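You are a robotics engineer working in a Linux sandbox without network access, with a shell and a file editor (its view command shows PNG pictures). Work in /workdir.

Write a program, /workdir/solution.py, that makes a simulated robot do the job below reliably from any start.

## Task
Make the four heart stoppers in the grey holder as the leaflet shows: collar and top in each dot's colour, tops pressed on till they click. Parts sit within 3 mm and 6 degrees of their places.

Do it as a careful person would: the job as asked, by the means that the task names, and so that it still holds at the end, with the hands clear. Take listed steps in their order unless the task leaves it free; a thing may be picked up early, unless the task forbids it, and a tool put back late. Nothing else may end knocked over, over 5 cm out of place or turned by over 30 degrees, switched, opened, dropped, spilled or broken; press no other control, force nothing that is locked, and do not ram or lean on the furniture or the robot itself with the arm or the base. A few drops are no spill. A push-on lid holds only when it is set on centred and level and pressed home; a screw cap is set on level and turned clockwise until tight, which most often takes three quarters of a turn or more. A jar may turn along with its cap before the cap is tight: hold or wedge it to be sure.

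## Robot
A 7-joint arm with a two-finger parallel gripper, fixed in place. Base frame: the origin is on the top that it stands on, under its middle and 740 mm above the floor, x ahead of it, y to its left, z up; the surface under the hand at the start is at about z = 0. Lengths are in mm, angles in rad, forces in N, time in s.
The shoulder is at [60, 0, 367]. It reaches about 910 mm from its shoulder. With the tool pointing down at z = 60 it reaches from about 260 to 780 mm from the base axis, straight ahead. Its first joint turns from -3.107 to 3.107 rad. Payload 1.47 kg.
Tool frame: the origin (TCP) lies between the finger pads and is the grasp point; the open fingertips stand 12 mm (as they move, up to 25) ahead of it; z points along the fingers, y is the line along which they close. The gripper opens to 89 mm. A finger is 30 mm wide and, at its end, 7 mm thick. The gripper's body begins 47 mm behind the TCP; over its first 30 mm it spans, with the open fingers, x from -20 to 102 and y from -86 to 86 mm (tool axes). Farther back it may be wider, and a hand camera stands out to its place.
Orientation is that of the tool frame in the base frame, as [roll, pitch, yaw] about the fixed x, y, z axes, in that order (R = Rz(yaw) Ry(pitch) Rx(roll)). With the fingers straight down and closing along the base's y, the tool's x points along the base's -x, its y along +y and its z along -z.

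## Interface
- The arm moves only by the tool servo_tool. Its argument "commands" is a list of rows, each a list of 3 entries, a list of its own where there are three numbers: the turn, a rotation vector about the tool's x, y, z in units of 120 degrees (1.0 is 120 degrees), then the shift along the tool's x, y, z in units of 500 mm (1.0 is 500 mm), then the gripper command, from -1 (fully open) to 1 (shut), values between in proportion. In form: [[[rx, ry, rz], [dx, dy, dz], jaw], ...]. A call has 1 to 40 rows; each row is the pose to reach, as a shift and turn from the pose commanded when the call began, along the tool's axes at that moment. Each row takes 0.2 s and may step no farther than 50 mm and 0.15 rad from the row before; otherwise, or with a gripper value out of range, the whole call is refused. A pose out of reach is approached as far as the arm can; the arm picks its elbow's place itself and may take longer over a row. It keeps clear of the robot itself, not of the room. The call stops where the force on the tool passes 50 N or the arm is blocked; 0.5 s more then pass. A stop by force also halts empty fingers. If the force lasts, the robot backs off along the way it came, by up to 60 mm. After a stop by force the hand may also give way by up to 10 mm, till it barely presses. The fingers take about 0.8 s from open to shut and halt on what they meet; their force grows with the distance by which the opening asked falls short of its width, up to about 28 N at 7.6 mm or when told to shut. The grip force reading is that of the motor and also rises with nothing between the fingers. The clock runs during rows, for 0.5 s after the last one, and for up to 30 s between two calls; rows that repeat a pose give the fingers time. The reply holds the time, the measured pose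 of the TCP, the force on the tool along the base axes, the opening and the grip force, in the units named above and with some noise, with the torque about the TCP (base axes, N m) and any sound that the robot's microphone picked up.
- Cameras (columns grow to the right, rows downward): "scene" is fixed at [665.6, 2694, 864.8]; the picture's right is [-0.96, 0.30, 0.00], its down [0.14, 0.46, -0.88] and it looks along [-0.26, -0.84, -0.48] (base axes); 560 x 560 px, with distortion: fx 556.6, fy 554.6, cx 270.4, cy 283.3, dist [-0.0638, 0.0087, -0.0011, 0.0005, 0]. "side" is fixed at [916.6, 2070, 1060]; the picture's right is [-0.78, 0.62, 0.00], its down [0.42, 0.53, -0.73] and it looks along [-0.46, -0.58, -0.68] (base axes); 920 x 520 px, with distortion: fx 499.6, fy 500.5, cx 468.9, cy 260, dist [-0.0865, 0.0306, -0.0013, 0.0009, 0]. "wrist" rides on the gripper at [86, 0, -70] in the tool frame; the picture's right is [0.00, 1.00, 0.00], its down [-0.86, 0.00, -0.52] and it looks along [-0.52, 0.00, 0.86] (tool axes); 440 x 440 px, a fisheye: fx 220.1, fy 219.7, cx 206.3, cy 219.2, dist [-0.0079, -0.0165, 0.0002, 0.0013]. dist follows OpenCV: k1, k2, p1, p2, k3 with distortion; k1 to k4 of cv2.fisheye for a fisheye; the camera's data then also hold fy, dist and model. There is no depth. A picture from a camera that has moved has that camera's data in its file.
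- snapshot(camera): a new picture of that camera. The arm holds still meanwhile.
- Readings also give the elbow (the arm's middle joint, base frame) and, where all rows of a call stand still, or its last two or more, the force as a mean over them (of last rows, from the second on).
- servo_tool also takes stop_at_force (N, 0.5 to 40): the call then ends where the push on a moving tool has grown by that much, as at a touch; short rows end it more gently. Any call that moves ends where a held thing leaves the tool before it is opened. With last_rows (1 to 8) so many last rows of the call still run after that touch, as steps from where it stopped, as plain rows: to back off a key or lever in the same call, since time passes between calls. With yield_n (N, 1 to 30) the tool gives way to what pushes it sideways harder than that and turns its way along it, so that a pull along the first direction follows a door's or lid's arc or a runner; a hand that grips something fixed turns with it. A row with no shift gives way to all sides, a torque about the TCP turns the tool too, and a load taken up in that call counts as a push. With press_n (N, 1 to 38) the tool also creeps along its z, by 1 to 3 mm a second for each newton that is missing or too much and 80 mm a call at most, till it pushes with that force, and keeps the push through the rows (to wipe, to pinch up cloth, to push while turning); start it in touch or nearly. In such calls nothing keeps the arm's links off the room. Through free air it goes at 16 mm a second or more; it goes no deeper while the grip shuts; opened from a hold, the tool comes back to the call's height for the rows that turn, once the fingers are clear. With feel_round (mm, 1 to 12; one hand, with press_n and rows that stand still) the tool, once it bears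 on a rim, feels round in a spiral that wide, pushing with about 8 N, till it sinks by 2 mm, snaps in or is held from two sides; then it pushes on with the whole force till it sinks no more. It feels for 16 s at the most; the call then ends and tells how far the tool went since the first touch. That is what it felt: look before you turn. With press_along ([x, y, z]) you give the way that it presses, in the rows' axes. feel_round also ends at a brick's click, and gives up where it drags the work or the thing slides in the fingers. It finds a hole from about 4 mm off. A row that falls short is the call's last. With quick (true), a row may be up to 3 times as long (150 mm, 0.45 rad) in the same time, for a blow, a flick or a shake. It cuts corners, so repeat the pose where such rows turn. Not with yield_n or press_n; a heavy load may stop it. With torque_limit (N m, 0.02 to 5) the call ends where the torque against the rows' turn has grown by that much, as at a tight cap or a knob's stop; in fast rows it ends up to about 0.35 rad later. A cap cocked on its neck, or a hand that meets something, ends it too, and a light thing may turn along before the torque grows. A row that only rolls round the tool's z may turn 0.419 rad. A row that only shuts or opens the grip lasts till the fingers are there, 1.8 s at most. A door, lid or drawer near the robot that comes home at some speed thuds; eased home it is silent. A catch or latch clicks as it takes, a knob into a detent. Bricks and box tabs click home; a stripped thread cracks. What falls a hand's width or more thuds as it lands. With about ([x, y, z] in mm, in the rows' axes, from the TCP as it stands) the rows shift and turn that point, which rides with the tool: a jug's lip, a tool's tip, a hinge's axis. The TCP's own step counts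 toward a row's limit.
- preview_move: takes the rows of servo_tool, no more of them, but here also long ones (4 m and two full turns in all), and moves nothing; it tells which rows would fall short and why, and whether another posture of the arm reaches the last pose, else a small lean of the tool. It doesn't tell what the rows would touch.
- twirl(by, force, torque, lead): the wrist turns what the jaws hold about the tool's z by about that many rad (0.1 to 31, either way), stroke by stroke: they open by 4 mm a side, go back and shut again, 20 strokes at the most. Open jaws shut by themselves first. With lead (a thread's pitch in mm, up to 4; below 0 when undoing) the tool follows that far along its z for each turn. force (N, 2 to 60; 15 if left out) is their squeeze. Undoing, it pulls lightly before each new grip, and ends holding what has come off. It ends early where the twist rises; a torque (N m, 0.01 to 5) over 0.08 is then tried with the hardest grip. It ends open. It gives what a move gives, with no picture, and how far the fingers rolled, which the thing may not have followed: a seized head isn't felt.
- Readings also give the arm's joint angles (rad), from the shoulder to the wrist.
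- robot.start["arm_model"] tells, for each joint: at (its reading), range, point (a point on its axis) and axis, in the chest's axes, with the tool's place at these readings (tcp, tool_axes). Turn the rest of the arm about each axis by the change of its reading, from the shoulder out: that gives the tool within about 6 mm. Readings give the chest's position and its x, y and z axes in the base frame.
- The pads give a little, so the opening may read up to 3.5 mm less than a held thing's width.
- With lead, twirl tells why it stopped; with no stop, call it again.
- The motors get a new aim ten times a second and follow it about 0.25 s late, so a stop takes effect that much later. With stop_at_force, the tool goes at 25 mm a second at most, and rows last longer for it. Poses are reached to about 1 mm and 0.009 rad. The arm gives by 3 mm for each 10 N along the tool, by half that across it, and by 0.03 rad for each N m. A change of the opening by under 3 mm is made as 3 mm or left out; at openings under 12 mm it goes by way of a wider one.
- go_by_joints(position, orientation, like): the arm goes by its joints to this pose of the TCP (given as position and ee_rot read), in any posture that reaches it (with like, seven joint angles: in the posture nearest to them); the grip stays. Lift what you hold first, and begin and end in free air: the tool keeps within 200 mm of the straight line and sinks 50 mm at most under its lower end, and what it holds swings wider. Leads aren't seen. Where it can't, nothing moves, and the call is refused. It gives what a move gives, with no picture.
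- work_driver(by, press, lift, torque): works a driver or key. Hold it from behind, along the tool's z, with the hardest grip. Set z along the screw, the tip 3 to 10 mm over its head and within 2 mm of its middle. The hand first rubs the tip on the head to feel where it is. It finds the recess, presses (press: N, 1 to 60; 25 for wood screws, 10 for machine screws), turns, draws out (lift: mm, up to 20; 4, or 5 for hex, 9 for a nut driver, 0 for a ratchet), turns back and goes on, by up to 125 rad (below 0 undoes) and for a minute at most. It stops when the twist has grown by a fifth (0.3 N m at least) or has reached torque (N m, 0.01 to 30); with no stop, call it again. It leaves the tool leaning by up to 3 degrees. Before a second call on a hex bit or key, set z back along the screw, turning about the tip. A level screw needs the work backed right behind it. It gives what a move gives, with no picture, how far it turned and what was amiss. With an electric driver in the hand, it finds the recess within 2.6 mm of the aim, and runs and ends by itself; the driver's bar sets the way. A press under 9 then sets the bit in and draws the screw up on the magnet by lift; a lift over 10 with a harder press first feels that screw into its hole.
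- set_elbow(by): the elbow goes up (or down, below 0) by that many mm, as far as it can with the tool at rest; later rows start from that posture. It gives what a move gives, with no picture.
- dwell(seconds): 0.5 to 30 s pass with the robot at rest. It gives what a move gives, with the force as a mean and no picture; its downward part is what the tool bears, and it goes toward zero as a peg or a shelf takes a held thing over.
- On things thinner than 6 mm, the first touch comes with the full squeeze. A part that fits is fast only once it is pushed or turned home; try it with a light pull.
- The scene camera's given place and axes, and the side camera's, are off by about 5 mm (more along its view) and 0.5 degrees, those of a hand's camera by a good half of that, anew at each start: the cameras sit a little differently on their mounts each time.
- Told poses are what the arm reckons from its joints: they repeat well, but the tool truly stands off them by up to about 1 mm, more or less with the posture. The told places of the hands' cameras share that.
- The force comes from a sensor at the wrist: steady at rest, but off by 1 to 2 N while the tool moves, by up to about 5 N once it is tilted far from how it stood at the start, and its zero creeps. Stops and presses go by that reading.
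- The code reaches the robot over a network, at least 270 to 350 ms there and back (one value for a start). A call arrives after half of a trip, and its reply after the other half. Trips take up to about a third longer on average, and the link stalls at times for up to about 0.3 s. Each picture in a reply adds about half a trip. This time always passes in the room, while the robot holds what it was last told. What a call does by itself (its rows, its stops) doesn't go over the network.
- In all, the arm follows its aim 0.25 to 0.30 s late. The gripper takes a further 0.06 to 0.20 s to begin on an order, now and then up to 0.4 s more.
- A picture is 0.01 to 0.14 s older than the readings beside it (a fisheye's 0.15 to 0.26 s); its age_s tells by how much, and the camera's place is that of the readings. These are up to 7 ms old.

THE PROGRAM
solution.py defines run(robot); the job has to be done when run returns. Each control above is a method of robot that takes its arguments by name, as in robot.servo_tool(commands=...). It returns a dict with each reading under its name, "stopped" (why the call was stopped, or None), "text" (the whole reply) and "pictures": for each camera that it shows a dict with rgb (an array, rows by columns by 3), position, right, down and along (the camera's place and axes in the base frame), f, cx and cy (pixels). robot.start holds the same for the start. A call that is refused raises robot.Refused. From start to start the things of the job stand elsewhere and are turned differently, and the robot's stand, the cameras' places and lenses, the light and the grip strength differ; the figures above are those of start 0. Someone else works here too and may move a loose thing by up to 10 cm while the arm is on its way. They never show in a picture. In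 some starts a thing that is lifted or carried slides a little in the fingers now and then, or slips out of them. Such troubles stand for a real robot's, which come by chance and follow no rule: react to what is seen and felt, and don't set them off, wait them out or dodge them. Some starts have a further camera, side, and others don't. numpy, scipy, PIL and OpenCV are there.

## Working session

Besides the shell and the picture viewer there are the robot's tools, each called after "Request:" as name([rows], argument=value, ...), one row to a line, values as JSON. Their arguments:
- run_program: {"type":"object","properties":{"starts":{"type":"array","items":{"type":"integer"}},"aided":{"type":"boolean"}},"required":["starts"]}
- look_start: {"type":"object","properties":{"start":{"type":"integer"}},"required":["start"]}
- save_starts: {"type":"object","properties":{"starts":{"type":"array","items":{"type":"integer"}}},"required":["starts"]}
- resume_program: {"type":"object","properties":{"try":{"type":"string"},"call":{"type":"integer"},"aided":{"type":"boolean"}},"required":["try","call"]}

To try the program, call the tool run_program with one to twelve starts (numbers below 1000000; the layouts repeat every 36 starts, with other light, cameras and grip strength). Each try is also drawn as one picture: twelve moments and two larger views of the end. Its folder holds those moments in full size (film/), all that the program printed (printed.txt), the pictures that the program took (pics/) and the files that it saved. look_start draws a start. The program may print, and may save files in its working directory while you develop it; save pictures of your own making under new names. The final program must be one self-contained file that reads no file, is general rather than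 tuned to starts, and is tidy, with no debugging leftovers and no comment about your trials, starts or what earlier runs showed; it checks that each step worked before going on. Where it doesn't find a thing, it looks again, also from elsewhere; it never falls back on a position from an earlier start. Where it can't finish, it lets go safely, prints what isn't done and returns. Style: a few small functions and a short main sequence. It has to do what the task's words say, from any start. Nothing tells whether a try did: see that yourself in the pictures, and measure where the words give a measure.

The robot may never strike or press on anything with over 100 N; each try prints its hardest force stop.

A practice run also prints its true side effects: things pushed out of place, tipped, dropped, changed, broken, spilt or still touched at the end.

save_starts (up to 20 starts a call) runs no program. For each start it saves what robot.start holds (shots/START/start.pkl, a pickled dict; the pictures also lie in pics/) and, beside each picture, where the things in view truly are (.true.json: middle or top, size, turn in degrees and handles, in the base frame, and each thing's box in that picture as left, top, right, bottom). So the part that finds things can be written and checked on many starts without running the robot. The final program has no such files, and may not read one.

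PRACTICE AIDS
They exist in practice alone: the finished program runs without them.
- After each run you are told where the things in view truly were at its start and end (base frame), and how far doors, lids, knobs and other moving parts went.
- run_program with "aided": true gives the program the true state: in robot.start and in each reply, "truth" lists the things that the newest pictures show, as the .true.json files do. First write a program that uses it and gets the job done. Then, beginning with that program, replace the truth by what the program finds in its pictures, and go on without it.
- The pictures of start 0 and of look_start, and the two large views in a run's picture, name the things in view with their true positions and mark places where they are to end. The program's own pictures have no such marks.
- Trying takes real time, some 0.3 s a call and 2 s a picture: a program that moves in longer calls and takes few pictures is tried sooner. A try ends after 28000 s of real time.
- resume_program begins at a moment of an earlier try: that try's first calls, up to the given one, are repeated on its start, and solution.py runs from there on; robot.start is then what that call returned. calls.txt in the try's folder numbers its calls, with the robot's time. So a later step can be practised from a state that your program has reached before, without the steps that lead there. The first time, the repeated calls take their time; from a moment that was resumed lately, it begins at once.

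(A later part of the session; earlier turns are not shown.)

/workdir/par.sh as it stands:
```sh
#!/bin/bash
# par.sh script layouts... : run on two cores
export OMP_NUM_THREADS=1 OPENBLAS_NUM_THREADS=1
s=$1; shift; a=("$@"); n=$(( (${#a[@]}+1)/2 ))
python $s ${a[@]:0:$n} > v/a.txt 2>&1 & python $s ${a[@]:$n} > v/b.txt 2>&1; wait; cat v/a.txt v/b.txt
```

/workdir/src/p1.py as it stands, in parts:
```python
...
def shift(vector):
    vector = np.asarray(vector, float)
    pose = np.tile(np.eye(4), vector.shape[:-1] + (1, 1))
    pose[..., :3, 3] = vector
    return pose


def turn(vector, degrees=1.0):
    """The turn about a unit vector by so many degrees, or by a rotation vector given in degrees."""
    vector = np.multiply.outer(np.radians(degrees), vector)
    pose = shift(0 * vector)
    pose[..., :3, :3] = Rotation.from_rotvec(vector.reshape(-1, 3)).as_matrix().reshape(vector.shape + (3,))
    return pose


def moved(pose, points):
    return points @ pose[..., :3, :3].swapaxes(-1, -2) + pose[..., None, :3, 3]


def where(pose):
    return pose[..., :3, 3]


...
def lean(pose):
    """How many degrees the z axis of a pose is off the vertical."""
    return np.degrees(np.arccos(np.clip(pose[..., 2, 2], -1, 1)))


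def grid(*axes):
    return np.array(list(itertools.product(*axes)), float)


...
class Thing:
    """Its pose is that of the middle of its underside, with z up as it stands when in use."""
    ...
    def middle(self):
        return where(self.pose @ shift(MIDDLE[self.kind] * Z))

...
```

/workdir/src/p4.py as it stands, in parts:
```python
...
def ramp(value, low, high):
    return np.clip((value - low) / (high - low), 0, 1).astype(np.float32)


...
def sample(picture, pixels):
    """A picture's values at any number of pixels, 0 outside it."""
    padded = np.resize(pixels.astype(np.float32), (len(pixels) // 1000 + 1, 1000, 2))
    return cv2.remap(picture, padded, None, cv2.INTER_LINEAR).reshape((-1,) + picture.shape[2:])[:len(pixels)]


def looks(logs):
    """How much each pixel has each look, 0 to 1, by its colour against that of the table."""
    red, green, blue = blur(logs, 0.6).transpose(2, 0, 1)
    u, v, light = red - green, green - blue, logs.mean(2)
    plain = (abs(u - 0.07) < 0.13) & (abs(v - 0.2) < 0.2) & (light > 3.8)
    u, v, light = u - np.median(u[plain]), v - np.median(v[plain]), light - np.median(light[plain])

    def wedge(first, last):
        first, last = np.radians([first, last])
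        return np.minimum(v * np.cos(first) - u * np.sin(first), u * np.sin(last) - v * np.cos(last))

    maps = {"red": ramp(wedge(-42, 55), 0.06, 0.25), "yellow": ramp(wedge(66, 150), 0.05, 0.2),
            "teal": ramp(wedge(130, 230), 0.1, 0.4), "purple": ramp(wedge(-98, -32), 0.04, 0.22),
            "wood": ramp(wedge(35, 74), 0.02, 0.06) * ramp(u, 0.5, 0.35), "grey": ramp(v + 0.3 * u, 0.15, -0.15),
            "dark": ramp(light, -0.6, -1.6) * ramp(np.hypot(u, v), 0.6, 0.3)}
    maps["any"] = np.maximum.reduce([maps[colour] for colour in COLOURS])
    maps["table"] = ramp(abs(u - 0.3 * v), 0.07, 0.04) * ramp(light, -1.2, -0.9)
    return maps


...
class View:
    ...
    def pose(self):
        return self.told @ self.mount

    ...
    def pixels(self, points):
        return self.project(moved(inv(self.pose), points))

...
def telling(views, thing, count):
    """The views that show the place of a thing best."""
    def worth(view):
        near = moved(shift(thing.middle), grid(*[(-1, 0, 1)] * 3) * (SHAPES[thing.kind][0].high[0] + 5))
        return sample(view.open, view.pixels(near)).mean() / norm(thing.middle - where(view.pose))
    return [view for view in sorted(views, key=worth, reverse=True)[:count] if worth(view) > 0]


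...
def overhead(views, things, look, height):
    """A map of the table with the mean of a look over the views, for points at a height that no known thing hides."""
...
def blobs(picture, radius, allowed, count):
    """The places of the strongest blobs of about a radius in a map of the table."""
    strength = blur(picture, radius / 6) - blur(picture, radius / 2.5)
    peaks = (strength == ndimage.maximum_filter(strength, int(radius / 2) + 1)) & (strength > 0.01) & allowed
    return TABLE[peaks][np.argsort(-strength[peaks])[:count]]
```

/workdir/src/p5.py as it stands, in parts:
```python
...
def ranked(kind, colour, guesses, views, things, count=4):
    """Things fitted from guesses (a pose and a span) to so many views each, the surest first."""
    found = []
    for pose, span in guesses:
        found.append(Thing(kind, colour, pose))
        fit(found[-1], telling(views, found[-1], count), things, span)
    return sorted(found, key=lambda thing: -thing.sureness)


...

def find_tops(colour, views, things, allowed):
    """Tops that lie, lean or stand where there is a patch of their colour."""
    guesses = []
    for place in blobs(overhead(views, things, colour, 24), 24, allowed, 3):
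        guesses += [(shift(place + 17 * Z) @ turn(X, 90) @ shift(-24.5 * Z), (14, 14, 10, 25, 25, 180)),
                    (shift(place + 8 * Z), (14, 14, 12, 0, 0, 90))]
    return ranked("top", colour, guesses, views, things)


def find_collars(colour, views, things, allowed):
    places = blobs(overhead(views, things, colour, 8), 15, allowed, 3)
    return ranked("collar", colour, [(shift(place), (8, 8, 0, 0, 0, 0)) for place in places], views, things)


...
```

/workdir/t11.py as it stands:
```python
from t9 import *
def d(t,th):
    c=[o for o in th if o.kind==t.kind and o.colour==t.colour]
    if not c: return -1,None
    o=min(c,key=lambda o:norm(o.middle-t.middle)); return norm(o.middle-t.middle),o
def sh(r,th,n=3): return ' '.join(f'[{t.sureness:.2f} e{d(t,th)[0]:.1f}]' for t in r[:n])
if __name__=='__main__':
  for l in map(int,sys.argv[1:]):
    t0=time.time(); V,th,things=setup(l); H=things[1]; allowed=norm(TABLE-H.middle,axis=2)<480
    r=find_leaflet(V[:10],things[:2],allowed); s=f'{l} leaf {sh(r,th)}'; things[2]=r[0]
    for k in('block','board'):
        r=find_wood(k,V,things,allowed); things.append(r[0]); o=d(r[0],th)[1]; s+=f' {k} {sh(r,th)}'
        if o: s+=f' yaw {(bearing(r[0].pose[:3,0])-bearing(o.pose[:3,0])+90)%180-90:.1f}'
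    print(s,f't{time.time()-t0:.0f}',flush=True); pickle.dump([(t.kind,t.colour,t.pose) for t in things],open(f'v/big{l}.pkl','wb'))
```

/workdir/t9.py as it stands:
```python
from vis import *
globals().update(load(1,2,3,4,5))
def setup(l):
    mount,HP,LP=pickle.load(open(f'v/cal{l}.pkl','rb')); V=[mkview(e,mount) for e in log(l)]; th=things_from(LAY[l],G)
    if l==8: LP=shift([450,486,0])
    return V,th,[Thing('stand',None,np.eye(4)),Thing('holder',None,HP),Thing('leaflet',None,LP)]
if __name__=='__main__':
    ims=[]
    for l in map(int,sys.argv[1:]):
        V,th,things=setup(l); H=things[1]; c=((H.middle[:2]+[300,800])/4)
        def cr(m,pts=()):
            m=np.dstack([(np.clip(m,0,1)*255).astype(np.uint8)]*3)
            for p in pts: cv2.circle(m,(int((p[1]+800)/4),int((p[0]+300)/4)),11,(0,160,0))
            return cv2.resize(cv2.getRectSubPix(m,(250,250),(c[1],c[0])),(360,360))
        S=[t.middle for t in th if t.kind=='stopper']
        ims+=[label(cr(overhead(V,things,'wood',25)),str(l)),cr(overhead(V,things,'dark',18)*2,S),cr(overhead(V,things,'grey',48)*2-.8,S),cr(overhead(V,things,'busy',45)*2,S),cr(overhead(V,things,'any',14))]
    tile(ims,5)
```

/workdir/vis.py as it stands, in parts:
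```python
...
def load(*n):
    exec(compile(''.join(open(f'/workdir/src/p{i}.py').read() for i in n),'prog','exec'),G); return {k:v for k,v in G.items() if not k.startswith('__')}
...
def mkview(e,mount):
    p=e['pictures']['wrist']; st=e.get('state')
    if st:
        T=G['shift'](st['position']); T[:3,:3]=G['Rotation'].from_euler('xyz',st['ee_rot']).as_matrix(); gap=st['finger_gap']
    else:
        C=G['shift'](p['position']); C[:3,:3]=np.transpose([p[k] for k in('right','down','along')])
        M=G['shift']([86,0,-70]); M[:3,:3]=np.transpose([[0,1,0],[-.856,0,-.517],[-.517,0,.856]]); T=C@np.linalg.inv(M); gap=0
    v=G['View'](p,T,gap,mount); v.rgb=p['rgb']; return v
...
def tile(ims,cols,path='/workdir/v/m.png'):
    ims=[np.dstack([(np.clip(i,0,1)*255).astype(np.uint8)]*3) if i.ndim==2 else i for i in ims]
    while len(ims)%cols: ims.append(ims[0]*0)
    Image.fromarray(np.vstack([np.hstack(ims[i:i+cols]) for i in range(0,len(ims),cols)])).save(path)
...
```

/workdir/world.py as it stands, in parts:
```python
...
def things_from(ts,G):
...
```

```bash
cd /workdir && cat > t12.py <<'E'
from t11 import *
def big(l):
    V,th,_=setup(l); return V,th,[Thing(*t) for t in pickle.load(open(f'v/big{l}.pkl','rb'))]
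def herr(t,o): return f'z{np.degrees(np.arccos(np.clip(t.pose[:3,2]@o.pose[:3,2],-1,1))):.0f}/y{np.degrees(np.arccos(min(1,abs(t.pose[:3,1]@o.pose[:3,1])))):.0f}'
if __name__=='__main__':
  for l in map(int,sys.argv[1:]):
    t0=time.time(); V,th,things=big(l); H=things[1]; allowed=norm(TABLE-H.middle,axis=2)<500; s=f'{l}'; ims=[]
    for c in COLOURS:
        r=find_tops(c,V,things,allowed); things.append(r[0]); o=d(r[0],th)[1]
        other=[t for t in r if norm(t.middle-r[0].middle)>40]
        s+=f' {c[0]} {sh(r,th,1)} {herr(r[0],o) if o else ""} tilt{LAY[l][[x["name"] for x in LAY[l]].index(c+" heart top")]["tilt"] if o else ""} ({other[0].sureness if other else 0:.2f})'
    s+='\n    collars'
    for c in COLOURS:
        r=find_collars(c,V,things,allowed); s+=f' {c[0]} {sh(r,th,2)}'
        if r and r[0].sureness>.3: things.append(r[0])
    print(s,f't{time.time()-t0:.0f}',flush=True); pickle.dump([(t.kind,t.colour,t.pose) for t in things],open(f'v/col{l}.pkl','wb'))
E
./par.sh t12.py $(seq 0 35)
```

```text
0 r [0.83 e4.5] z6/y7 tilt93 (0.49) y [0.89 e4.4] z4/y4 tilt93 (0.52) t [0.68 e3.8] z10/y11 tilt93 (0.45) p [0.82 e3.6] z5/y13 tilt93 (0.43)
    collars r [0.97 e5.6] [0.10 e273.2] y [0.92 e6.6] [0.04 e271.2] t [0.98 e5.4] p [0.90 e6.5] t11
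1 r [0.45 e427.5] z64/y53 tilt93 (0.45) y [0.80 e0.6] z1/y2 tilt93 (0.49) t [0.68 e1.5] z2/y1 tilt93 (0.37) p [0.55 e0.9] z6/y27 tilt77 (0.39)
    collars r [0.12 e225.7] [0.10 e224.9] y [1.06 e0.7] [0.15 e626.5] t [1.11 e0.3] p [1.03 e1.3] t11
2 r [0.47 e218.5] z56/y30 tilt93 (0.14) y [0.85 e1.9] z3/y2 tilt93 (0.44) t [0.67 e2.5] z6/y10 tilt93 (0.46) p [0.76 e1.3] z6/y6 tilt93 (0.39)
    collars r [0.06 e570.2] [0.06 e540.9] y [1.10 e1.3] [0.12 e531.6] t [1.06 e1.0] p [1.07 e1.3] t12
3 r [0.79 e2.7] z6/y24 tilt79 (0.52) y [0.79 e1.4] z8/y10 tilt93 (0.42) t [0.58 e2.3] z2/y2 tilt93 (0.36) p [0.42 e15.7] z161/y18 tilt118 (0.39)
    collars r [1.11 e0.4] [0.11 e344.8] y [1.06 e0.9] t [0.99 e1.1] p [1.03 e1.0] [0.07 e192.5] t12
4 r [0.91 e1.6] z2/y2 tilt93 (0.44) y [0.64 e2.3] z2/y1 tilt93 (0.41) t [0.73 e1.5] z2/y1 tilt113 (0.00) p [0.72 e1.5] z6/y6 tilt93 (0.36)
    collars r [1.00 e0.7] [0.11 e551.1] y [1.02 e0.5] t [0.72 e1.3] p [1.12 e0.4] t10
5 r [0.82 e1.8] z3/y3 tilt93 (0.41) y [0.68 e2.8] z3/y18 tilt84 (0.47) t [0.58 e2.2] z3/y2 tilt93 (0.42) p [0.72 e0.6] z2/y15 tilt93 (0.36)
    collars r [0.84 e0.4] [0.22 e264.0] y [0.92 e2.3] [0.16 e371.3] t [1.02 e1.2] p [0.95 e1.1] t10
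6 r [0.65 e1.6] z1/y5 tilt120 (0.41) y [0.73 e1.4] z5/y21 tilt80 (0.29) t [0.40 e10.0] z47/y42 tilt0 (0.36) p [0.58 e1.3] z9/y17 tilt93 (0.43)
    collars r [0.76 e2.2] [0.10 e346.1] y [0.76 e0.4] [0.14 e477.9] t [0.94 e1.4] [0.04 e442.5] p [1.04 e0.4] t11
7 r [0.89 e1.4] z6/y9 tilt93 (0.44) y [0.85 e1.0] z0/y5 tilt93 (0.44) t [0.41 e3.6] z0/y2 tilt0 (0.39) p [0.69 e1.9] z2/y2 tilt93 (0.42)
    collars r [1.12 e1.5] [0.10 e558.2] y [1.11 e0.2] [0.04 e629.9] t [1.02 e0.5] p [1.13 e0.4] t11
8 r [0.65 e6.2] z7/y6 tilt93 (0.44) y [0.66 e8.5] z7/y19 tilt99 (0.43) t [0.40 e369.7] z84/y86 tilt0 (0.31) p [0.58 e264.3] z68/y32 tilt93 (0.45)
    collars r [0.85 e5.5] [0.14 e454.5] y [0.86 e7.7] t [0.17 e404.0] p [0.30 e293.7] [0.13 e10.4] t10
9 r [0.41 e341.9] z89/y36 tilt93 (0.15) y [0.75 e0.8] z9/y28 tilt77 (0.47) t [0.61 e2.8] z2/y1 tilt93 (0.37) p [0.85 e1.5] z3/y2 tilt93 (0.37)
    collars r [0.14 e7.8] [0.10 e313.8] y [0.99 e0.6] t [0.93 e0.4] p [1.14 e0.9] t13
10 r [0.89 e1.1] z3/y3 tilt93 (0.40) y [0.52 e18.2] z155/y49 tilt93 (0.43) t [0.66 e1.7] z3/y11 tilt93 (0.45) p [0.65 e1.0] z2/y7 tilt93 (0.39)
    collars r [0.93 e1.7] [0.08 e383.0] y [1.03 e1.1] t [1.11 e2.1] p [1.12 e1.5] t13
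11 r [0.79 e1.7] z7/y21 tilt80 (0.39) y [0.77 e1.0] z4/y6 tilt93 (0.45) t [0.47 e1.6] z0/y8 tilt93 (0.41) p [0.71 e1.6] z2/y2 tilt93 (0.40)
    collars r [1.15 e1.3] [0.09 e325.8] y [1.05 e1.7] [0.23 e534.6] t [1.14 e0.2] p [1.01 e1.4] t12
12 r [0.42 e424.1] z67/y36 tilt93 (0.16) y [0.79 e1.1] z2/y7 tilt93 (0.46) t [0.61 e1.9] z3/y5 tilt93 (0.37) p [0.73 e0.5] z2/y3 tilt93 (0.37)
    collars r [0.12 e348.6] [0.12 e348.5] y [1.06 e1.1] t [1.08 e0.6] p [1.03 e0.6] t13
13 r [0.91 e1.7] z2/y2 tilt93 (0.45) y [0.73 e2.0] z3/y4 tilt93 (0.42) t [0.65 e1.6] z4/y9 tilt93 (0.37) p [0.72 e0.9] z2/y2 tilt93 (0.35)
    collars r [1.06 e1.3] [0.14 e439.8] y [1.09 e1.2] [0.09 e359.7] t [0.89 e1.6] p [1.11 e1.7] t12
14 r [0.91 e1.2] z4/y4 tilt93 (0.37) y [0.87 e1.2] z1/y4 tilt93 (0.30) t [0.31 e380.1] z93/y87 tilt93 (0.00) p [0.78 e1.3] z3/y3 tilt93 (0.42)
    collars r [1.00 e0.5] [0.11 e416.7] y [0.95 e0.6] [0.09 e319.7] t [0.47 e1.7] [0.47 e1.7] p [1.04 e1.2] t11
15 r [0.98 e1.0] z1/y2 tilt93 (0.42) y [0.82 e1.1] z2/y4 tilt93 (0.43) t [0.42 e471.4] z40/y31 tilt93 (0.00) p [0.63 e0.9] z2/y2 tilt93 (0.27)
    collars r [1.17 e0.2] [0.10 e334.9] y [1.13 e0.2] t  p [0.87 e2.2] t11
16 r [0.67 e1.2] z11/y27 tilt109 (0.47) y [0.81 e1.1] z1/y1 tilt115 (0.43) t [0.69 e1.4] z1/y2 tilt93 (0.41) p [0.67 e1.2] z6/y22 tilt77 (0.40)
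    collars r [1.05 e0.6] [0.11 e324.9] y [1.14 e0.7] t [0.88 e0.6] p [1.08 e0.3] t12
17 r [0.94 e1.4] z1/y1 tilt114 (0.16) y [0.72 e2.1] z3/y3 tilt93 (0.47) t [0.65 e1.7] z5/y4 tilt93 (0.38) p [0.77 e1.3] z1/y1 tilt93 (0.35)
    collars r [0.84 e0.6] [0.10 e384.1] y [1.03 e1.8] [0.07 e526.2] t [1.01 e0.8] p [0.94 e1.7] t13
18 r [0.89 e2.1] z3/y4 tilt93 (0.49) y [0.65 e3.3] z7/y4 tilt117 (0.40) t [0.64 e1.7] z1/y38 tilt93 (0.38) p [0.52 e2.7] z7/y7 tilt93 (0.35)
    collars r [0.99 e0.6] [0.07 e423.3] y [1.13 e0.3] [0.13 e142.6] t [0.83 e0.2] [0.11 e310.8] p [1.08 e0.7] t12
19 r [0.84 e1.6] z4/y20 tilt80 (0.46) y [0.72 e1.4] z2/y6 tilt93 (0.46) t [0.48 e1.9] z6/y12 tilt112 (0.36) p [0.70 e2.1] z2/y4 tilt93 (0.47)
    collars r [1.06 e0.9] [0.08 e401.2] y [1.04 e1.2] [0.13 e372.0] t [0.81 e1.2] p [0.93 e1.1] t11
20 r [0.87 e2.0] z4/y4 tilt93 (0.33) y [0.78 e1.1] z2/y4 tilt93 (0.41) t [0.73 e1.2] z3/y2 tilt113 (0.45) p [0.48 e2.4] z1/y2 tilt120 (0.43)
    collars r [0.64 e1.0] [0.17 e295.0] y [1.15 e0.9] [0.03 e312.1] t [1.10 e2.1] p [1.06 e2.0] t11
21 r [0.91 e1.8] z1/y1 tilt93 (0.49) y [0.82 e1.3] z1/y7 tilt90 (0.47) t [0.60 e1.7] z3/y0 tilt93 (0.00) p [0.46 e16.5] z139/y39 tilt93 (0.38)
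    collars r [1.04 e1.5] [0.10 e679.9] y [1.08 e0.7] t  p [1.02 e1.4] t10
22 r [0.92 e1.3] z1/y1 tilt93 (0.43) y [0.74 e1.8] z2/y4 tilt93 (0.37) t [0.73 e2.3] z1/y2 tilt93 (0.40) p [0.38 e394.8] z152/y37 tilt93 (0.00)
    collars r [1.08 e1.1] [0.13 e545.5] y [1.00 e1.4] t [1.10 e1.3] p [0.41 e0.3] [0.40 e0.4] t10
23 r [0.90 e2.2] z2/y4 tilt93 (0.44) y [0.82 e1.8] z1/y4 tilt93 (0.42) t [0.43 e2.4] z11/y27 tilt93 (0.37) p [0.43 e438.8] z146/y28 tilt96 (0.36)
    collars r [0.92 e0.7] [0.10 e628.0] y [0.93 e2.4] t [1.00 e1.4] p [0.22 e6.1] [0.17 e422.8] t10
24 r [0.50 e617.0] z167/y26 tilt93 (0.47) y [0.83 e0.9] z0/y4 tilt93 (0.42) t [0.69 e2.2] z4/y7 tilt93 (0.38) p [0.79 e1.0] z3/y1 tilt115 (0.41)
    collars r [0.13 e563.0] [0.09 e700.8] y [0.82 e0.4] t [0.99 e0.6] p [0.93 e1.1] t10
25 r [0.68 e3.7] z7/y13 tilt93 (0.51) y [0.80 e2.0] z1/y2 tilt93 (0.44) t [0.68 e1.5] z0/y2 tilt93 (0.40) p [0.84 e2.8] z4/y4 tilt93 (0.44)
    collars r [1.02 e1.2] [0.09 e457.9] y [1.14 e1.9] [0.06 e515.6] t [1.15 e2.4] p [1.07 e2.0] t11
26 r [0.74 e1.3] z6/y5 tilt93 (0.40) y [0.78 e0.9] z6/y10 tilt93 (0.42) t [0.61 e3.2] z14/y25 tilt93 (0.39) p [0.49 e3.6] z8/y39 tilt93 (0.37)
    collars r [1.05 e1.2] [0.09 e398.5] y [1.11 e0.3] t [1.04 e0.6] [0.16 e380.5] p [1.09 e1.5] t12
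27 r [0.73 e1.1] z6/y7 tilt93 (0.44) y [0.73 e1.1] z3/y4 tilt93 (0.39) t [0.56 e3.2] z3/y31 tilt93 (0.41) p [0.59 e1.8] z3/y7 tilt93 (0.43)
    collars r [1.10 e0.5] [0.08 e314.4] y [1.14 e0.4] t [0.93 e1.3] p [1.02 e0.6] t12
28 r [0.69 e3.2] z2/y26 tilt89 (0.60) y [0.46 e17.4] z93/y87 tilt93 (0.40) t [0.65 e3.1] z1/y0 tilt93 (0.36) p [0.61 e1.8] z9/y18 tilt104 (0.39)
    collars r [0.80 e1.9] [0.13 e650.4] y [1.10 e0.8] t [0.89 e1.4] p [1.05 e1.3] t13
29 r [0.50 e306.2] z150/y77 tilt93 (0.50) y [0.83 e1.3] z1/y2 tilt93 (0.36) t [0.66 e1.8] z2/y11 tilt93 (0.36) p [0.63 e1.5] z6/y6 tilt93 (0.40)
    collars r [0.35 e311.3] [0.25 e576.9] y [0.91 e0.3] t [1.14 e0.5] p [1.15 e1.3] t12
30 r [0.69 e2.8] z9/y12 tilt93 (0.43) y [0.80 e0.9] z5/y9 tilt93 (0.37) t [0.65 e2.2] z3/y12 tilt93 (0.38) p [0.59 e1.7] z4/y8 tilt93 (0.49)
    collars r [1.10 e0.3] [0.11 e627.7] y [0.98 e0.6] [0.10 e287.7] t [0.95 e0.5] p [1.04 e0.3] t13
31 r [0.75 e2.8] z4/y4 tilt93 (0.55) y [0.60 e9.6] z1/y6 tilt93 (0.48) t [0.72 e6.8] z2/y4 tilt93 (0.37) p [0.42 e436.4] z93/y87 tilt93 (0.35)
    collars r [0.80 e3.7] [0.32 e441.7] y [0.86 e2.9] [0.16 e389.4] t [0.74 e3.0] p [0.18 e480.6] t9
32 r [0.77 e0.9] z6/y5 tilt119 (0.42) y [0.82 e0.9] z1/y3 tilt93 (0.45) t [0.76 e0.6] z2/y3 tilt93 (0.36) p [0.80 e1.4] z8/y21 tilt82 (0.40)
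    collars r [1.10 e0.1] [0.11 e326.0] y [0.91 e0.6] [0.10 e116.8] t [1.09 e0.8] p [1.13 e0.5] t12
33 r [0.98 e1.3] z7/y7 tilt93 (0.53) y [0.77 e2.4] z7/y29 tilt81 (0.38) t [0.74 e0.5] z1/y1 tilt93 (0.43) p [0.88 e0.9] z3/y3 tilt93 (0.40)
    collars r [1.00 e0.2] [0.08 e644.3] y [1.15 e0.5] [0.07 e141.8] t [1.09 e1.4] p [1.09 e0.7] t12
34 r [0.83 e0.9] z4/y4 tilt90 (0.49) y [0.71 e2.1] z2/y7 tilt93 (0.42) t [0.53 e1.8] z0/y3 tilt93 (0.39) p [0.85 e0.6] z3/y8 tilt111 (0.38)
    collars r [1.02 e0.9] [0.13 e609.9] y [0.77 e0.6] [0.03 e82.5] t [1.00 e1.1] p [0.93 e1.1] t12
35 r [0.88 e2.4] z1/y1 tilt93 (0.43) y [0.76 e1.3] z2/y5 tilt93 (0.45) t [0.34 e321.7] z93/y89 tilt93 (0.31) p [0.48 e0.8] z2/y4 tilt93 (0.34)
    collars r [1.11 e0.5] [0.10 e564.8] y [0.93 e1.2] t [0.15 e10.1] [0.07 e371.4] p [1.04 e1.4] t12
```

```bash
cd /workdir && export OMP_NUM_THREADS=1 OPENBLAS_NUM_THREADS=1 && cat > t13.py <<'E'
from t12 import *
acc={c:[] for c in COLOURS}
for l in (3,4,5,7,11,13,15,17,18,19,20,21,22,25,30,32,33,34):
    V,th,_=setup(l); things=[Thing(*t) for t in pickle.load(open(f'v/col{l}.pkl','rb'))]
    for t in things:
        if t.kind=='top' and d(t,th)[0]<3 and abs(t.pose[2,1])>.99:
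            o=d(t,th)[1]
            for v in V:
                e=where(inv(o.pose)@v.pose)-[0,0,25]
                if abs(e[1])/norm(e)>.95 and norm(e)<380:
                    P=grid(np.arange(60,-12,-.2),np.arange(-36,36,.2),[9*np.sign(e[1])])[:,[1,2,0]]
                    px=v.pixels(moved(o.pose,P)).astype(np.float32).reshape(360,360,2)
                    if sample(v.open,px[::20,::20].reshape(-1,2)).min()<1: continue
                    im=cv2.remap(v.rgb,px,None,cv2.INTER_CUBIC).astype(np.float32); acc[t.colour].append(im/np.median(im))
print([len(a) for a in acc.values()])
ims=[(np.median(a,0)*130).clip(0,255).astype(np.uint8) for a in acc.values()]
for im in ims:
    for k in range(0,360,50): im[k,::4]=(0,255,255); im[::4,(k+30)%360]=(0,255,255)
    p=SHAPES['top'][0].points[:,[0,2]]; h=cv2.convexHull(np.c_[(p[:,0]+36)*5,(60-p[:,1])*5].astype(np.int32)); cv2.polylines(im,[h],True,(255,255,255))
tile(ims,4)
E
python t13.py
```

```text
[0, 3, 0, 1]
numpy/_core/fromnumeric.py:3860: RuntimeWarning: Mean of empty slice.
  return _methods._mean(a, axis=axis, dtype=dtype,
numpy/_core/_methods.py:144: RuntimeWarning: invalid value encountered in scalar divide
  ret = ret.dtype.type(ret / rcount)
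/workdir/t13.py:16: RuntimeWarning: invalid value encountered in cast
  ims=[(np.median(a,0)*130).clip(0,255).astype(np.uint8) for a in acc.values()]
Traceback (most recent call last):
  File "/workdir/t13.py", line 18, in <module>
    for k in range(0,360,50): im[k,::4]=(0,255,255); im[::4,(k+30)%360]=(0,255,255)
                              ~~^^^^^^^
TypeError: 'numpy.uint8' object does not support item assignment
```

View /workdir/v/m.png

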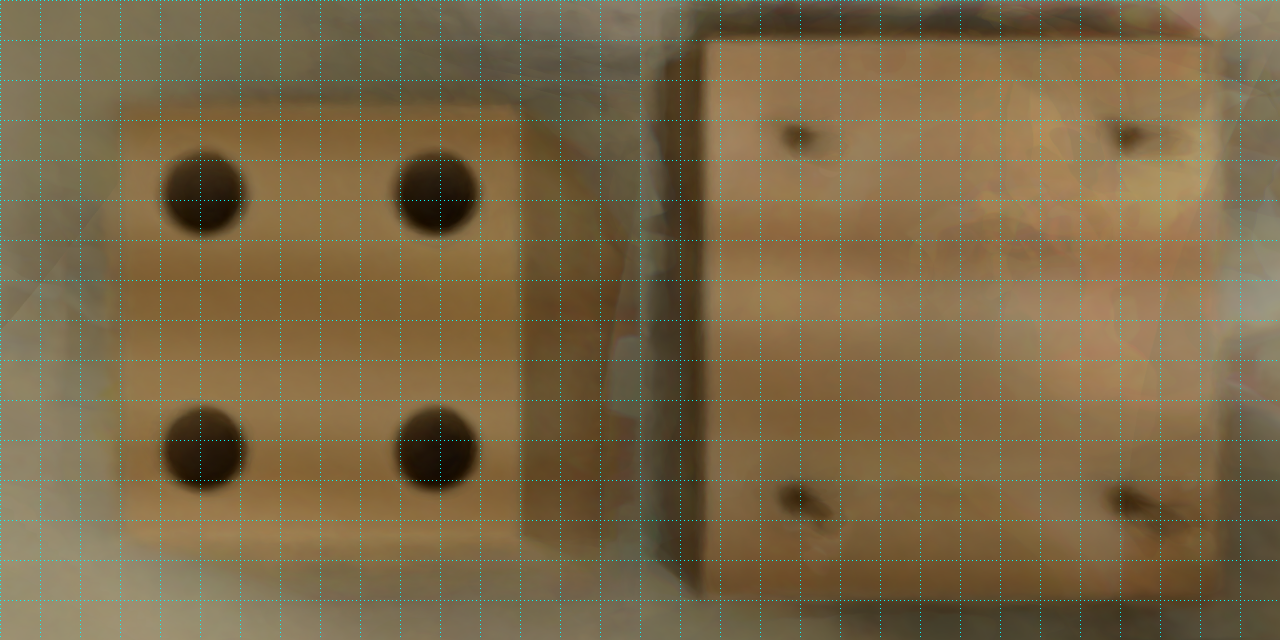

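```bash
cd /workdir && export OMP_NUM_THREADS=1 OPENBLAS_NUM_THREADS=1 && cat > t13.py <<'E'
from t12 import *
ims=[]
for l in range(1,36):
    if l in (8,31): continue
    mount=pickle.load(open(f'v/cal{l}.pkl','rb'))[0]; V=[mkview(e,mount) for e in log(l)[10:]]; th=things_from(LAY[l],G)
    for o in th:
        if o.kind=='top' and abs(lean(o.pose)-93)<1:
            for v in V:
                e=where(inv(o.pose)@v.pose)-[0,0,25]
                if abs(e[1])/norm(e)>.9 and norm(e)<300:
                    P=grid(np.arange(60,-12,-.2),np.arange(-36,36,.2),[9*np.sign(e[1])])[:,[1,2,0]]
                    px=v.pixels(moved(o.pose,P)).astype(np.float32).reshape(360,360,2)
                    if sample(v.open,px[::20,::20].reshape(-1,2)).min()<1: continue
                    ims.append(cv2.remap(v.rgb,px,None,cv2.INTER_CUBIC))
print(len(ims)); ims=ims[:15]
for im in ims:
    for k in range(0,360,50): im[k,::6]=(0,255,255); im[::6,(k+30)%360]=(0,255,255)
    p=SHAPES['top'][0].points[:,[0,2]]; h=cv2.convexHull(np.c_[(p[:,0]+36)*5,(60-p[:,1])*5].astype(np.int32)); cv2.polylines(im,[h],True,(255,255,255))
tile(ims,5)
E
python t13.py
```

```text
17
```

View /workdir/v/m.png

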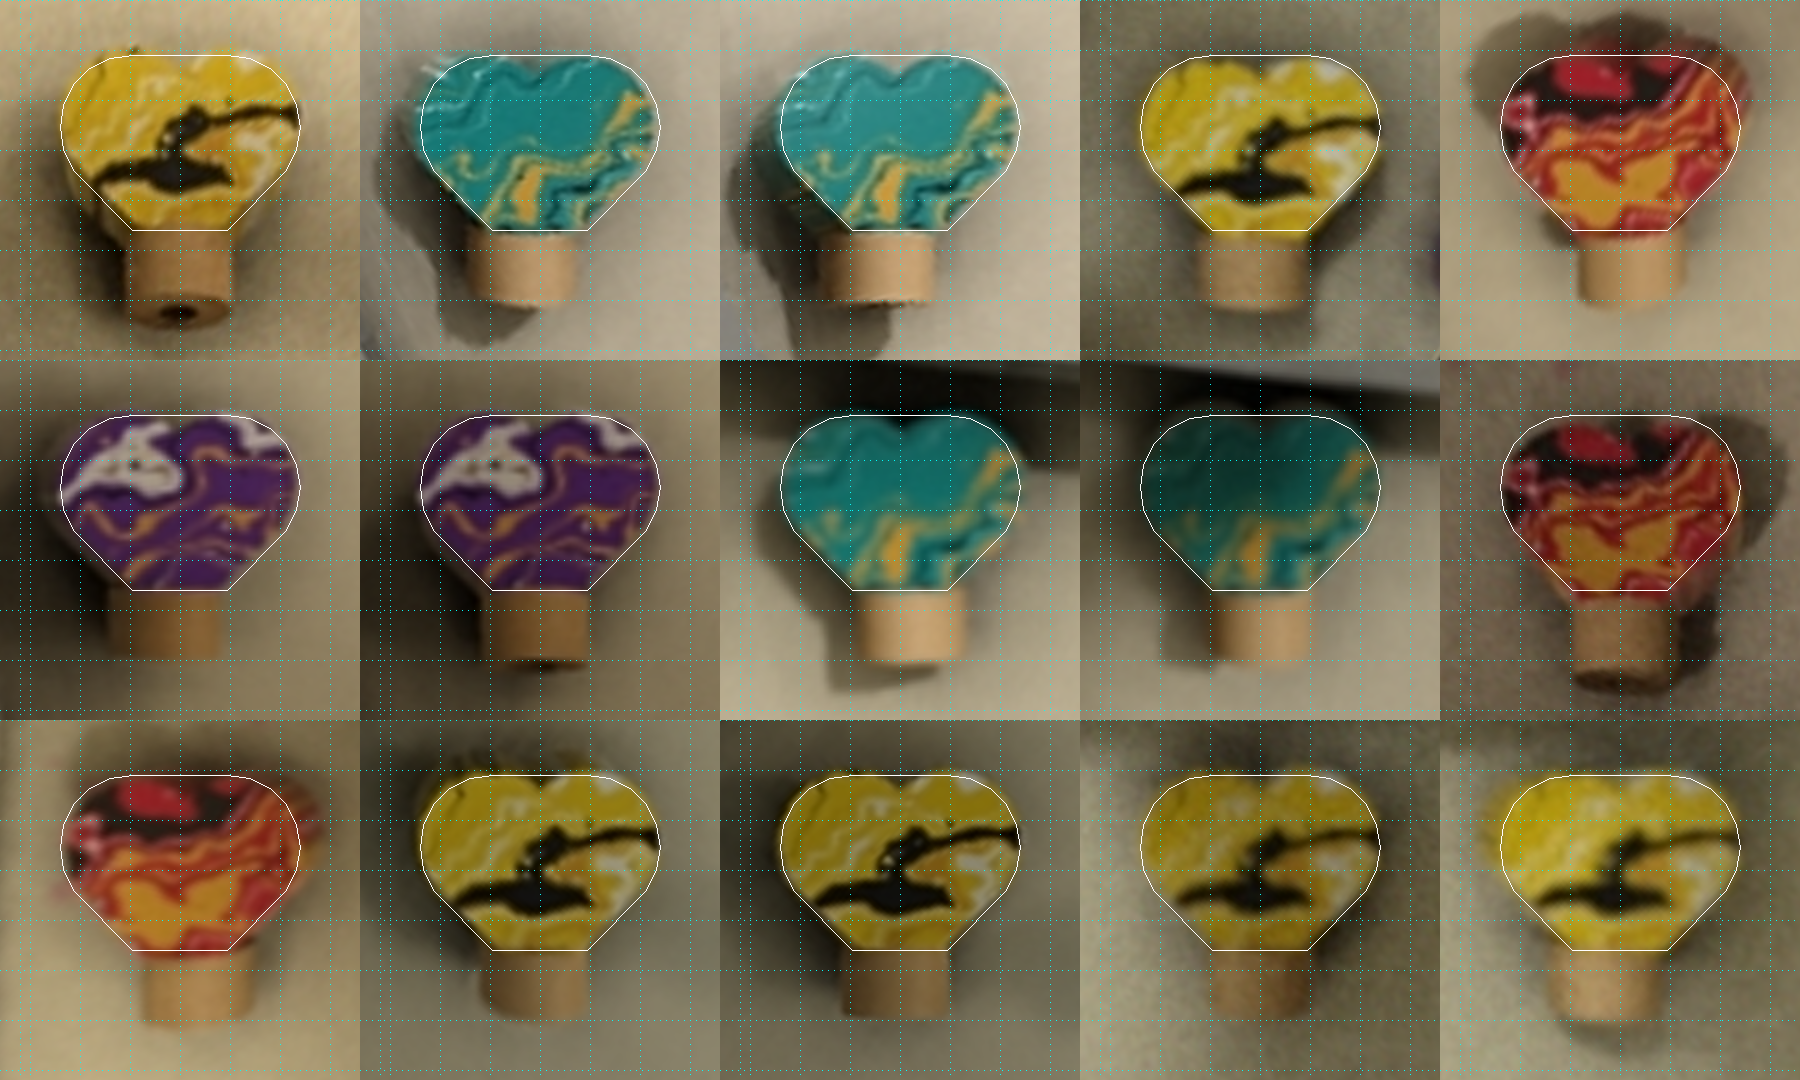

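```bash
cd /workdir && export OMP_NUM_THREADS=1 OPENBLAS_NUM_THREADS=1 && python - <<'E'
s=open('src/p5.py').read()
a=s.index('def find_tops'); b=s.index('def find_collars')
s=s[:a]+'''def find_tops(colour, views, things, allowed):
    """Tops that lie flat, lean or stand where there is a patch of their colour."""
    guesses = []
    for place in blobs(overhead(views, [thing for thing in things if thing.kind != "board"], colour, 24), 24, allowed, 3):
        guesses += [(shift(place + level * Z) @ turn(X, 93) @ shift(-24.5 * Z), (14, 14, 0, 0, 0, 180)) for level in (10, 26)]
        guesses += [(shift(place + 17 * Z) @ turn(X, 93) @ shift(-24.5 * Z), (14, 14, 10, 25, 25, 180)),
                    (shift(place + 8 * Z), (14, 14, 12, 0, 0, 90))]
    return ranked("top", colour, guesses, views, things)


'''+s[b:]
s=s.replace("things, span)\n    return sorted","things, span); found[-1].span=span\n    return sorted")
open('src/p5.py','w').write(s)
s=open('src/p4.py').read()
s=s.replace('''    maps["table"] = ramp(abs(u - 0.3 * v), 0.07, 0.04) * ramp(light, -1.2, -0.9)
''','''    maps["table"] = ramp(abs(u - 0.3 * v), 0.07, 0.04) * ramp(light, -1.2, -0.9)
''')
open('src/p4.py','w').write(s)
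E
cat > t13.py <<'E'
from t12 import *
ims=[]
for l,c in ((10,'yellow'),(21,'purple'),(2,'red'),(7,'teal'),(3,'purple'),(28,'yellow'),(23,'teal'),(35,'purple')):
    V,th,things=big(l); o=[t for t in th if t.kind=='top' and t.colour==c][0]
    for v in telling(V,o,1):
        p=tuple(map(float,v.pixels(o.middle[None])[0])); w=int(100*220/norm(o.middle-where(v.pose)))
        f=lambda m: cv2.resize(cv2.getRectSubPix(m,(w,w),p),(200,200),interpolation=cv2.INTER_CUBIC)
        ims.append([f(v.rgb),f(v.maps[c]),f(v.maps['any']),f(v.maps['wood']),f(v.maps['dark']),f(v.maps['table']),f(v.maps['grey'])])
tile([r[i] for i in range(7) for r in ims],8)
E
python t13.py
```

```text
(no output)
```

View /workdir/v/m.png

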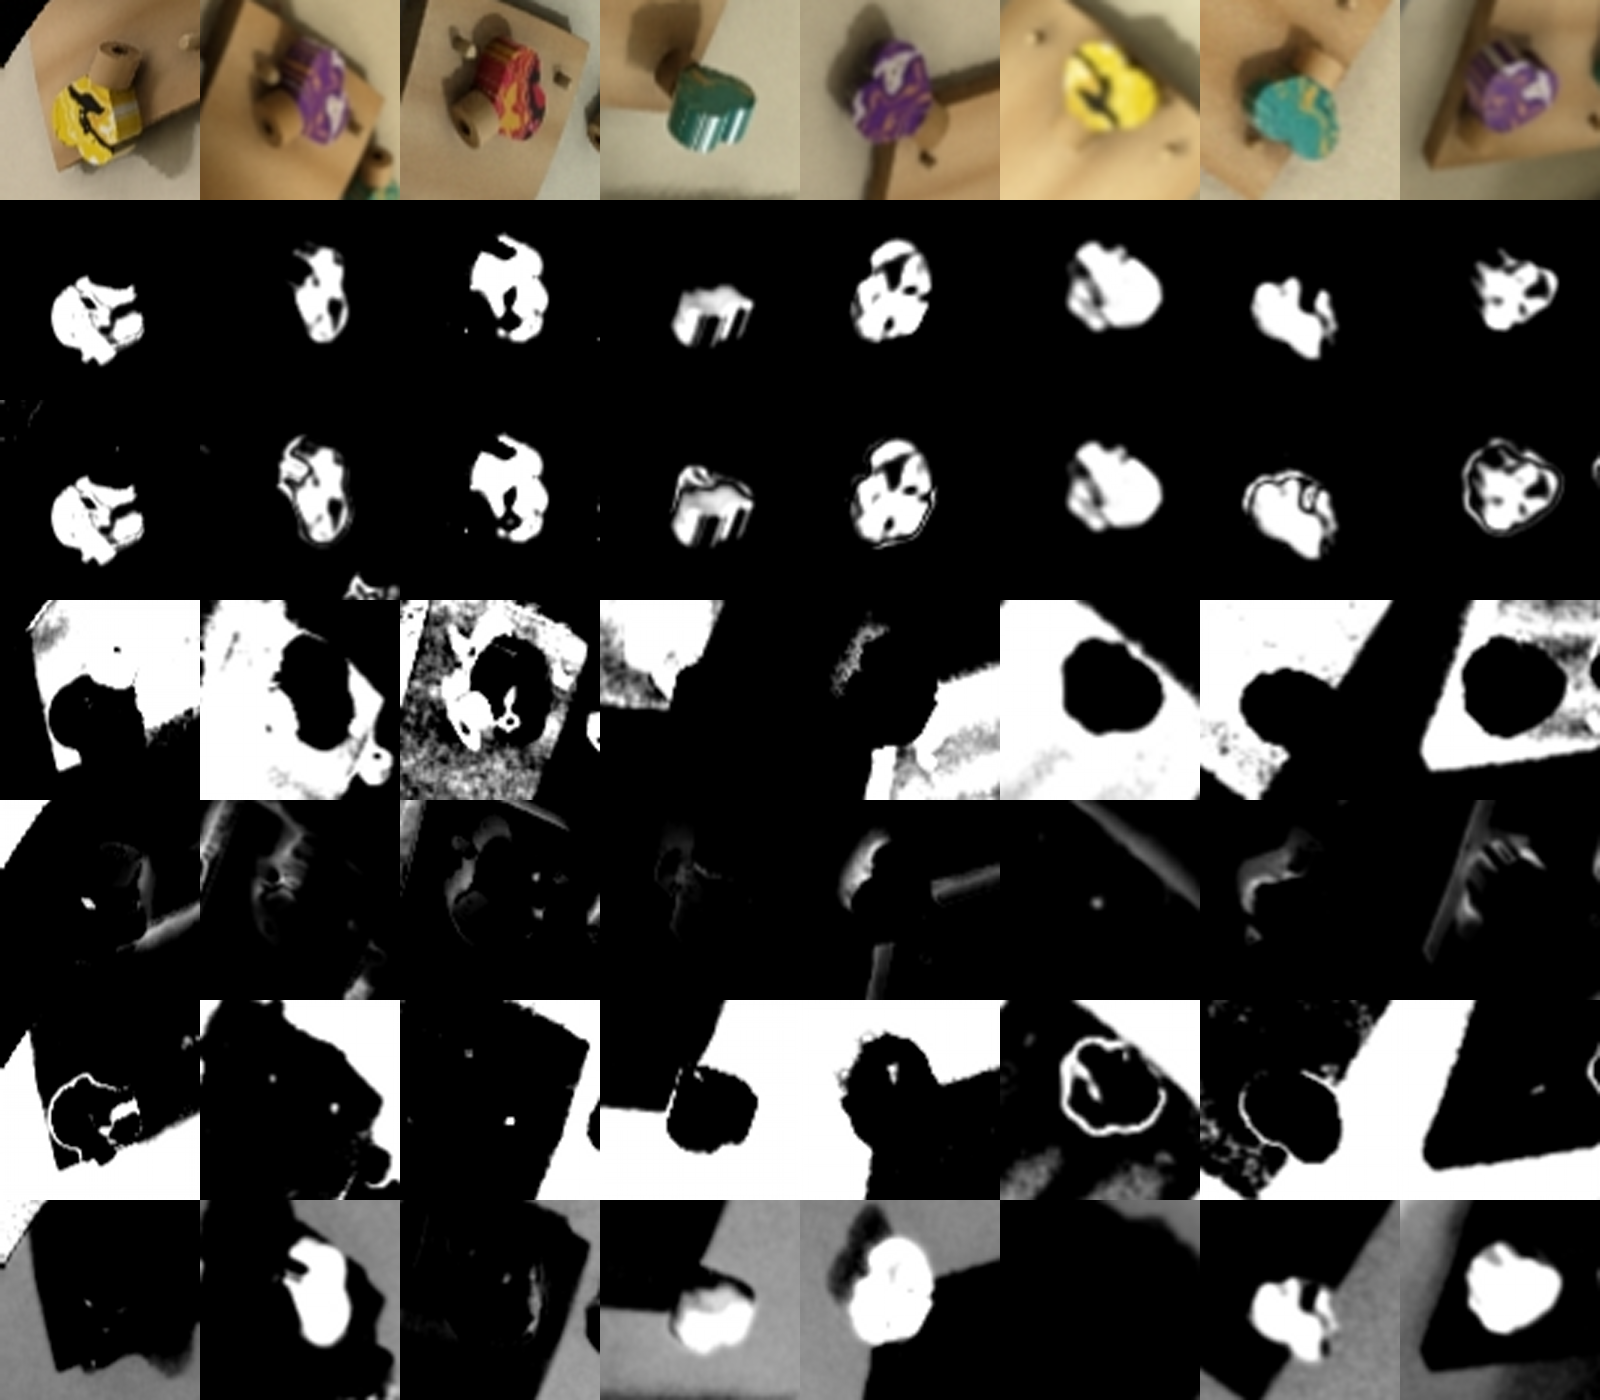

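```bash
cd /workdir && cat > t12.py <<'E'
from t11 import *
def big(l):
    V,th,_=setup(l); return V,th,[Thing(*t) for t in pickle.load(open(f'v/big{l}.pkl','rb'))]
def ang(a,b): return np.degrees(np.arccos(np.clip(a@b,-1,1)))
def herr(t,o): return f'z{ang(t.pose[:3,2],o.pose[:3,2]):.0f}'
if __name__=='__main__':
  for l in map(int,sys.argv[1:]):
    if l in (0,8,31): continue
    t0=time.time(); V,th,things=big(l); H=things[1]; allowed=norm(TABLE-H.middle,axis=2)<500; s=f'{l} collars'
    for c in COLOURS:
        r=find_collars(c,V,things,allowed)
        if not(r[0].sureness>.8 and d(r[0],th)[0]<3 and (len(r)<2 or r[1].sureness<.45)): s+=f' {c[0]} {sh(r,th,2)}'
        if r and r[0].sureness>.55: things.append(r[0])
    s+=' | tops'
    for c in COLOURS:
        r=find_tops(c,V,things,allowed); t=r[0]; things.append(t); e,o=d(t,th)
        other=[x for x in r if norm(x.middle-t.middle)>15 or ang(x.pose[:3,2],t.pose[:3,2])>40]
        if e>3 or ang(t.pose[:3,2],o.pose[:3,2])>8 or other[0].sureness>t.sureness-.12: s+=f' {c[0]} {sh(r,th,1)} {herr(t,o)} tilt{lean(o.pose):.0f} z{o.middle[2]:.0f} dof{np.count_nonzero(t.span)} ({other[0].sureness:.2f})'
    print(s,f't{time.time()-t0:.0f}',flush=True); pickle.dump([(t.kind,t.colour,t.pose) for t in things],open(f'v/col{l}.pkl','wb'))
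E
./par.sh t12.py $(seq 0 35)
```

```text
1 collars | tops t13
2 collars t [1.06 e1.0] [0.47 e779.6] | tops t13
3 collars y [1.06 e1.0] [0.53 e671.4] | tops t14
4 collars r [1.00 e0.7] [0.53 e264.0] t [0.59 e1.3] [0.33 e38.4] | tops t14
5 collars r [0.84 e0.4] [0.48 e273.5] | tops t11
6 collars r [0.76 e2.2] [0.32 e256.7] y [0.76 e0.3] [0.28 e189.7] | tops t [0.37 e6.1] z59 tilt0 z41 dof6 (0.33) p [0.58 e1.1] z10 tilt93 z10 dof6 (0.41) t13
7 collars r [1.12 e1.5] [0.48 e337.7] y [1.11 e0.2] [0.47 e220.9] | tops t [0.41 e3.5] z0 tilt0 z41 dof4 (0.19) t15
9 collars | tops r [0.47 e17.4] z93 tilt93 z26 dof4 (0.46) y [0.76 e0.9] z9 tilt77 z18 dof6 (0.43) t15
10 collars r [0.93 e1.7] [0.54 e662.2] | tops y [0.52 e18.4] z155 tilt93 z26 dof6 (0.43) t16
11 collars | tops t15
12 collars y [1.06 e1.1] [0.48 e467.0] | tops t15
13 collars | tops t16
14 collars r [1.00 e0.6] [0.47 e350.7] | tops t [0.43 e3.3] z3 tilt93 z26 dof6 (0.16) t14
15 collars r [1.17 e0.3] [0.46 e294.2] y [1.13 e0.2] [0.48 e461.6] | tops t15
16 collars r [0.79 e0.6] [0.38 e319.9] | tops r [0.67 e1.1] z11 tilt109 z23 dof6 (0.41) t15
17 collars r [0.79 e0.5] [0.38 e40.4] | tops t16
18 collars | tops y [0.64 e3.2] z8 tilt117 z21 dof6 (0.44) t [0.63 e0.6] z11 tilt93 z10 dof6 (0.35) t14
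19 collars r [1.06 e1.0] [0.51 e547.8] | tops t13
20 collars r [0.64 e1.1] [0.40 e274.5] y [1.15 e0.9] [0.46 e330.6] | tops t15
21 collars t [0.30 e414.6] | tops t14
22 collars | tops p [0.42 e19.4] z174 tilt93 z26 dof3 (0.13) t13
23 collars y [0.93 e2.5] [0.49 e627.6] | tops t [0.47 e17.1] z93 tilt93 z26 dof4 (0.44) p [0.36 e17.9] z162 tilt96 z26 dof6 (0.19) t14
24 collars y [0.64 e0.4] [0.42 e99.2] t [0.99 e0.5] [0.45 e667.6] | tops t [0.68 e1.4] z8 tilt93 z10 dof6 (0.46) t16
25 collars | tops r [0.68 e3.7] z7 tilt93 z10 dof6 (0.35) p [0.84 e3.2] z4 tilt93 z10 dof6 (0.41) t15
26 collars | tops t [0.61 e3.2] z13 tilt93 z10 dof6 (0.34) p [0.50 e4.3] z9 tilt93 z26 dof6 (0.28) t15
27 collars | tops t15
28 collars t [0.89 e1.4] [0.48 e699.5] | tops r [0.69 e3.2] z1 tilt89 z18 dof6 (0.47) y [0.46 e17.5] z93 tilt93 z26 dof4 (0.43) t [0.65 e3.0] z1 tilt93 z10 dof6 (0.43) p [0.61 e1.8] z10 tilt104 z18 dof6 (0.18) t15
29 collars t [1.14 e0.5] [0.53 e541.1] | tops t15
30 collars t [0.95 e0.5] [0.47 e626.6] | tops r [0.69 e2.6] z9 tilt93 z10 dof6 (0.30) t15
32 collars y [0.91 e0.6] [0.54 e125.3] | tops t17
33 collars r [1.00 e0.0] [0.52 e721.5] | tops t15
34 collars y [0.77 e0.6] [0.31 e282.4] | tops t15
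35 collars r [1.11 e0.6] [0.47 e288.5] y [0.93 e1.2] [0.53 e407.2] | tops t16
```

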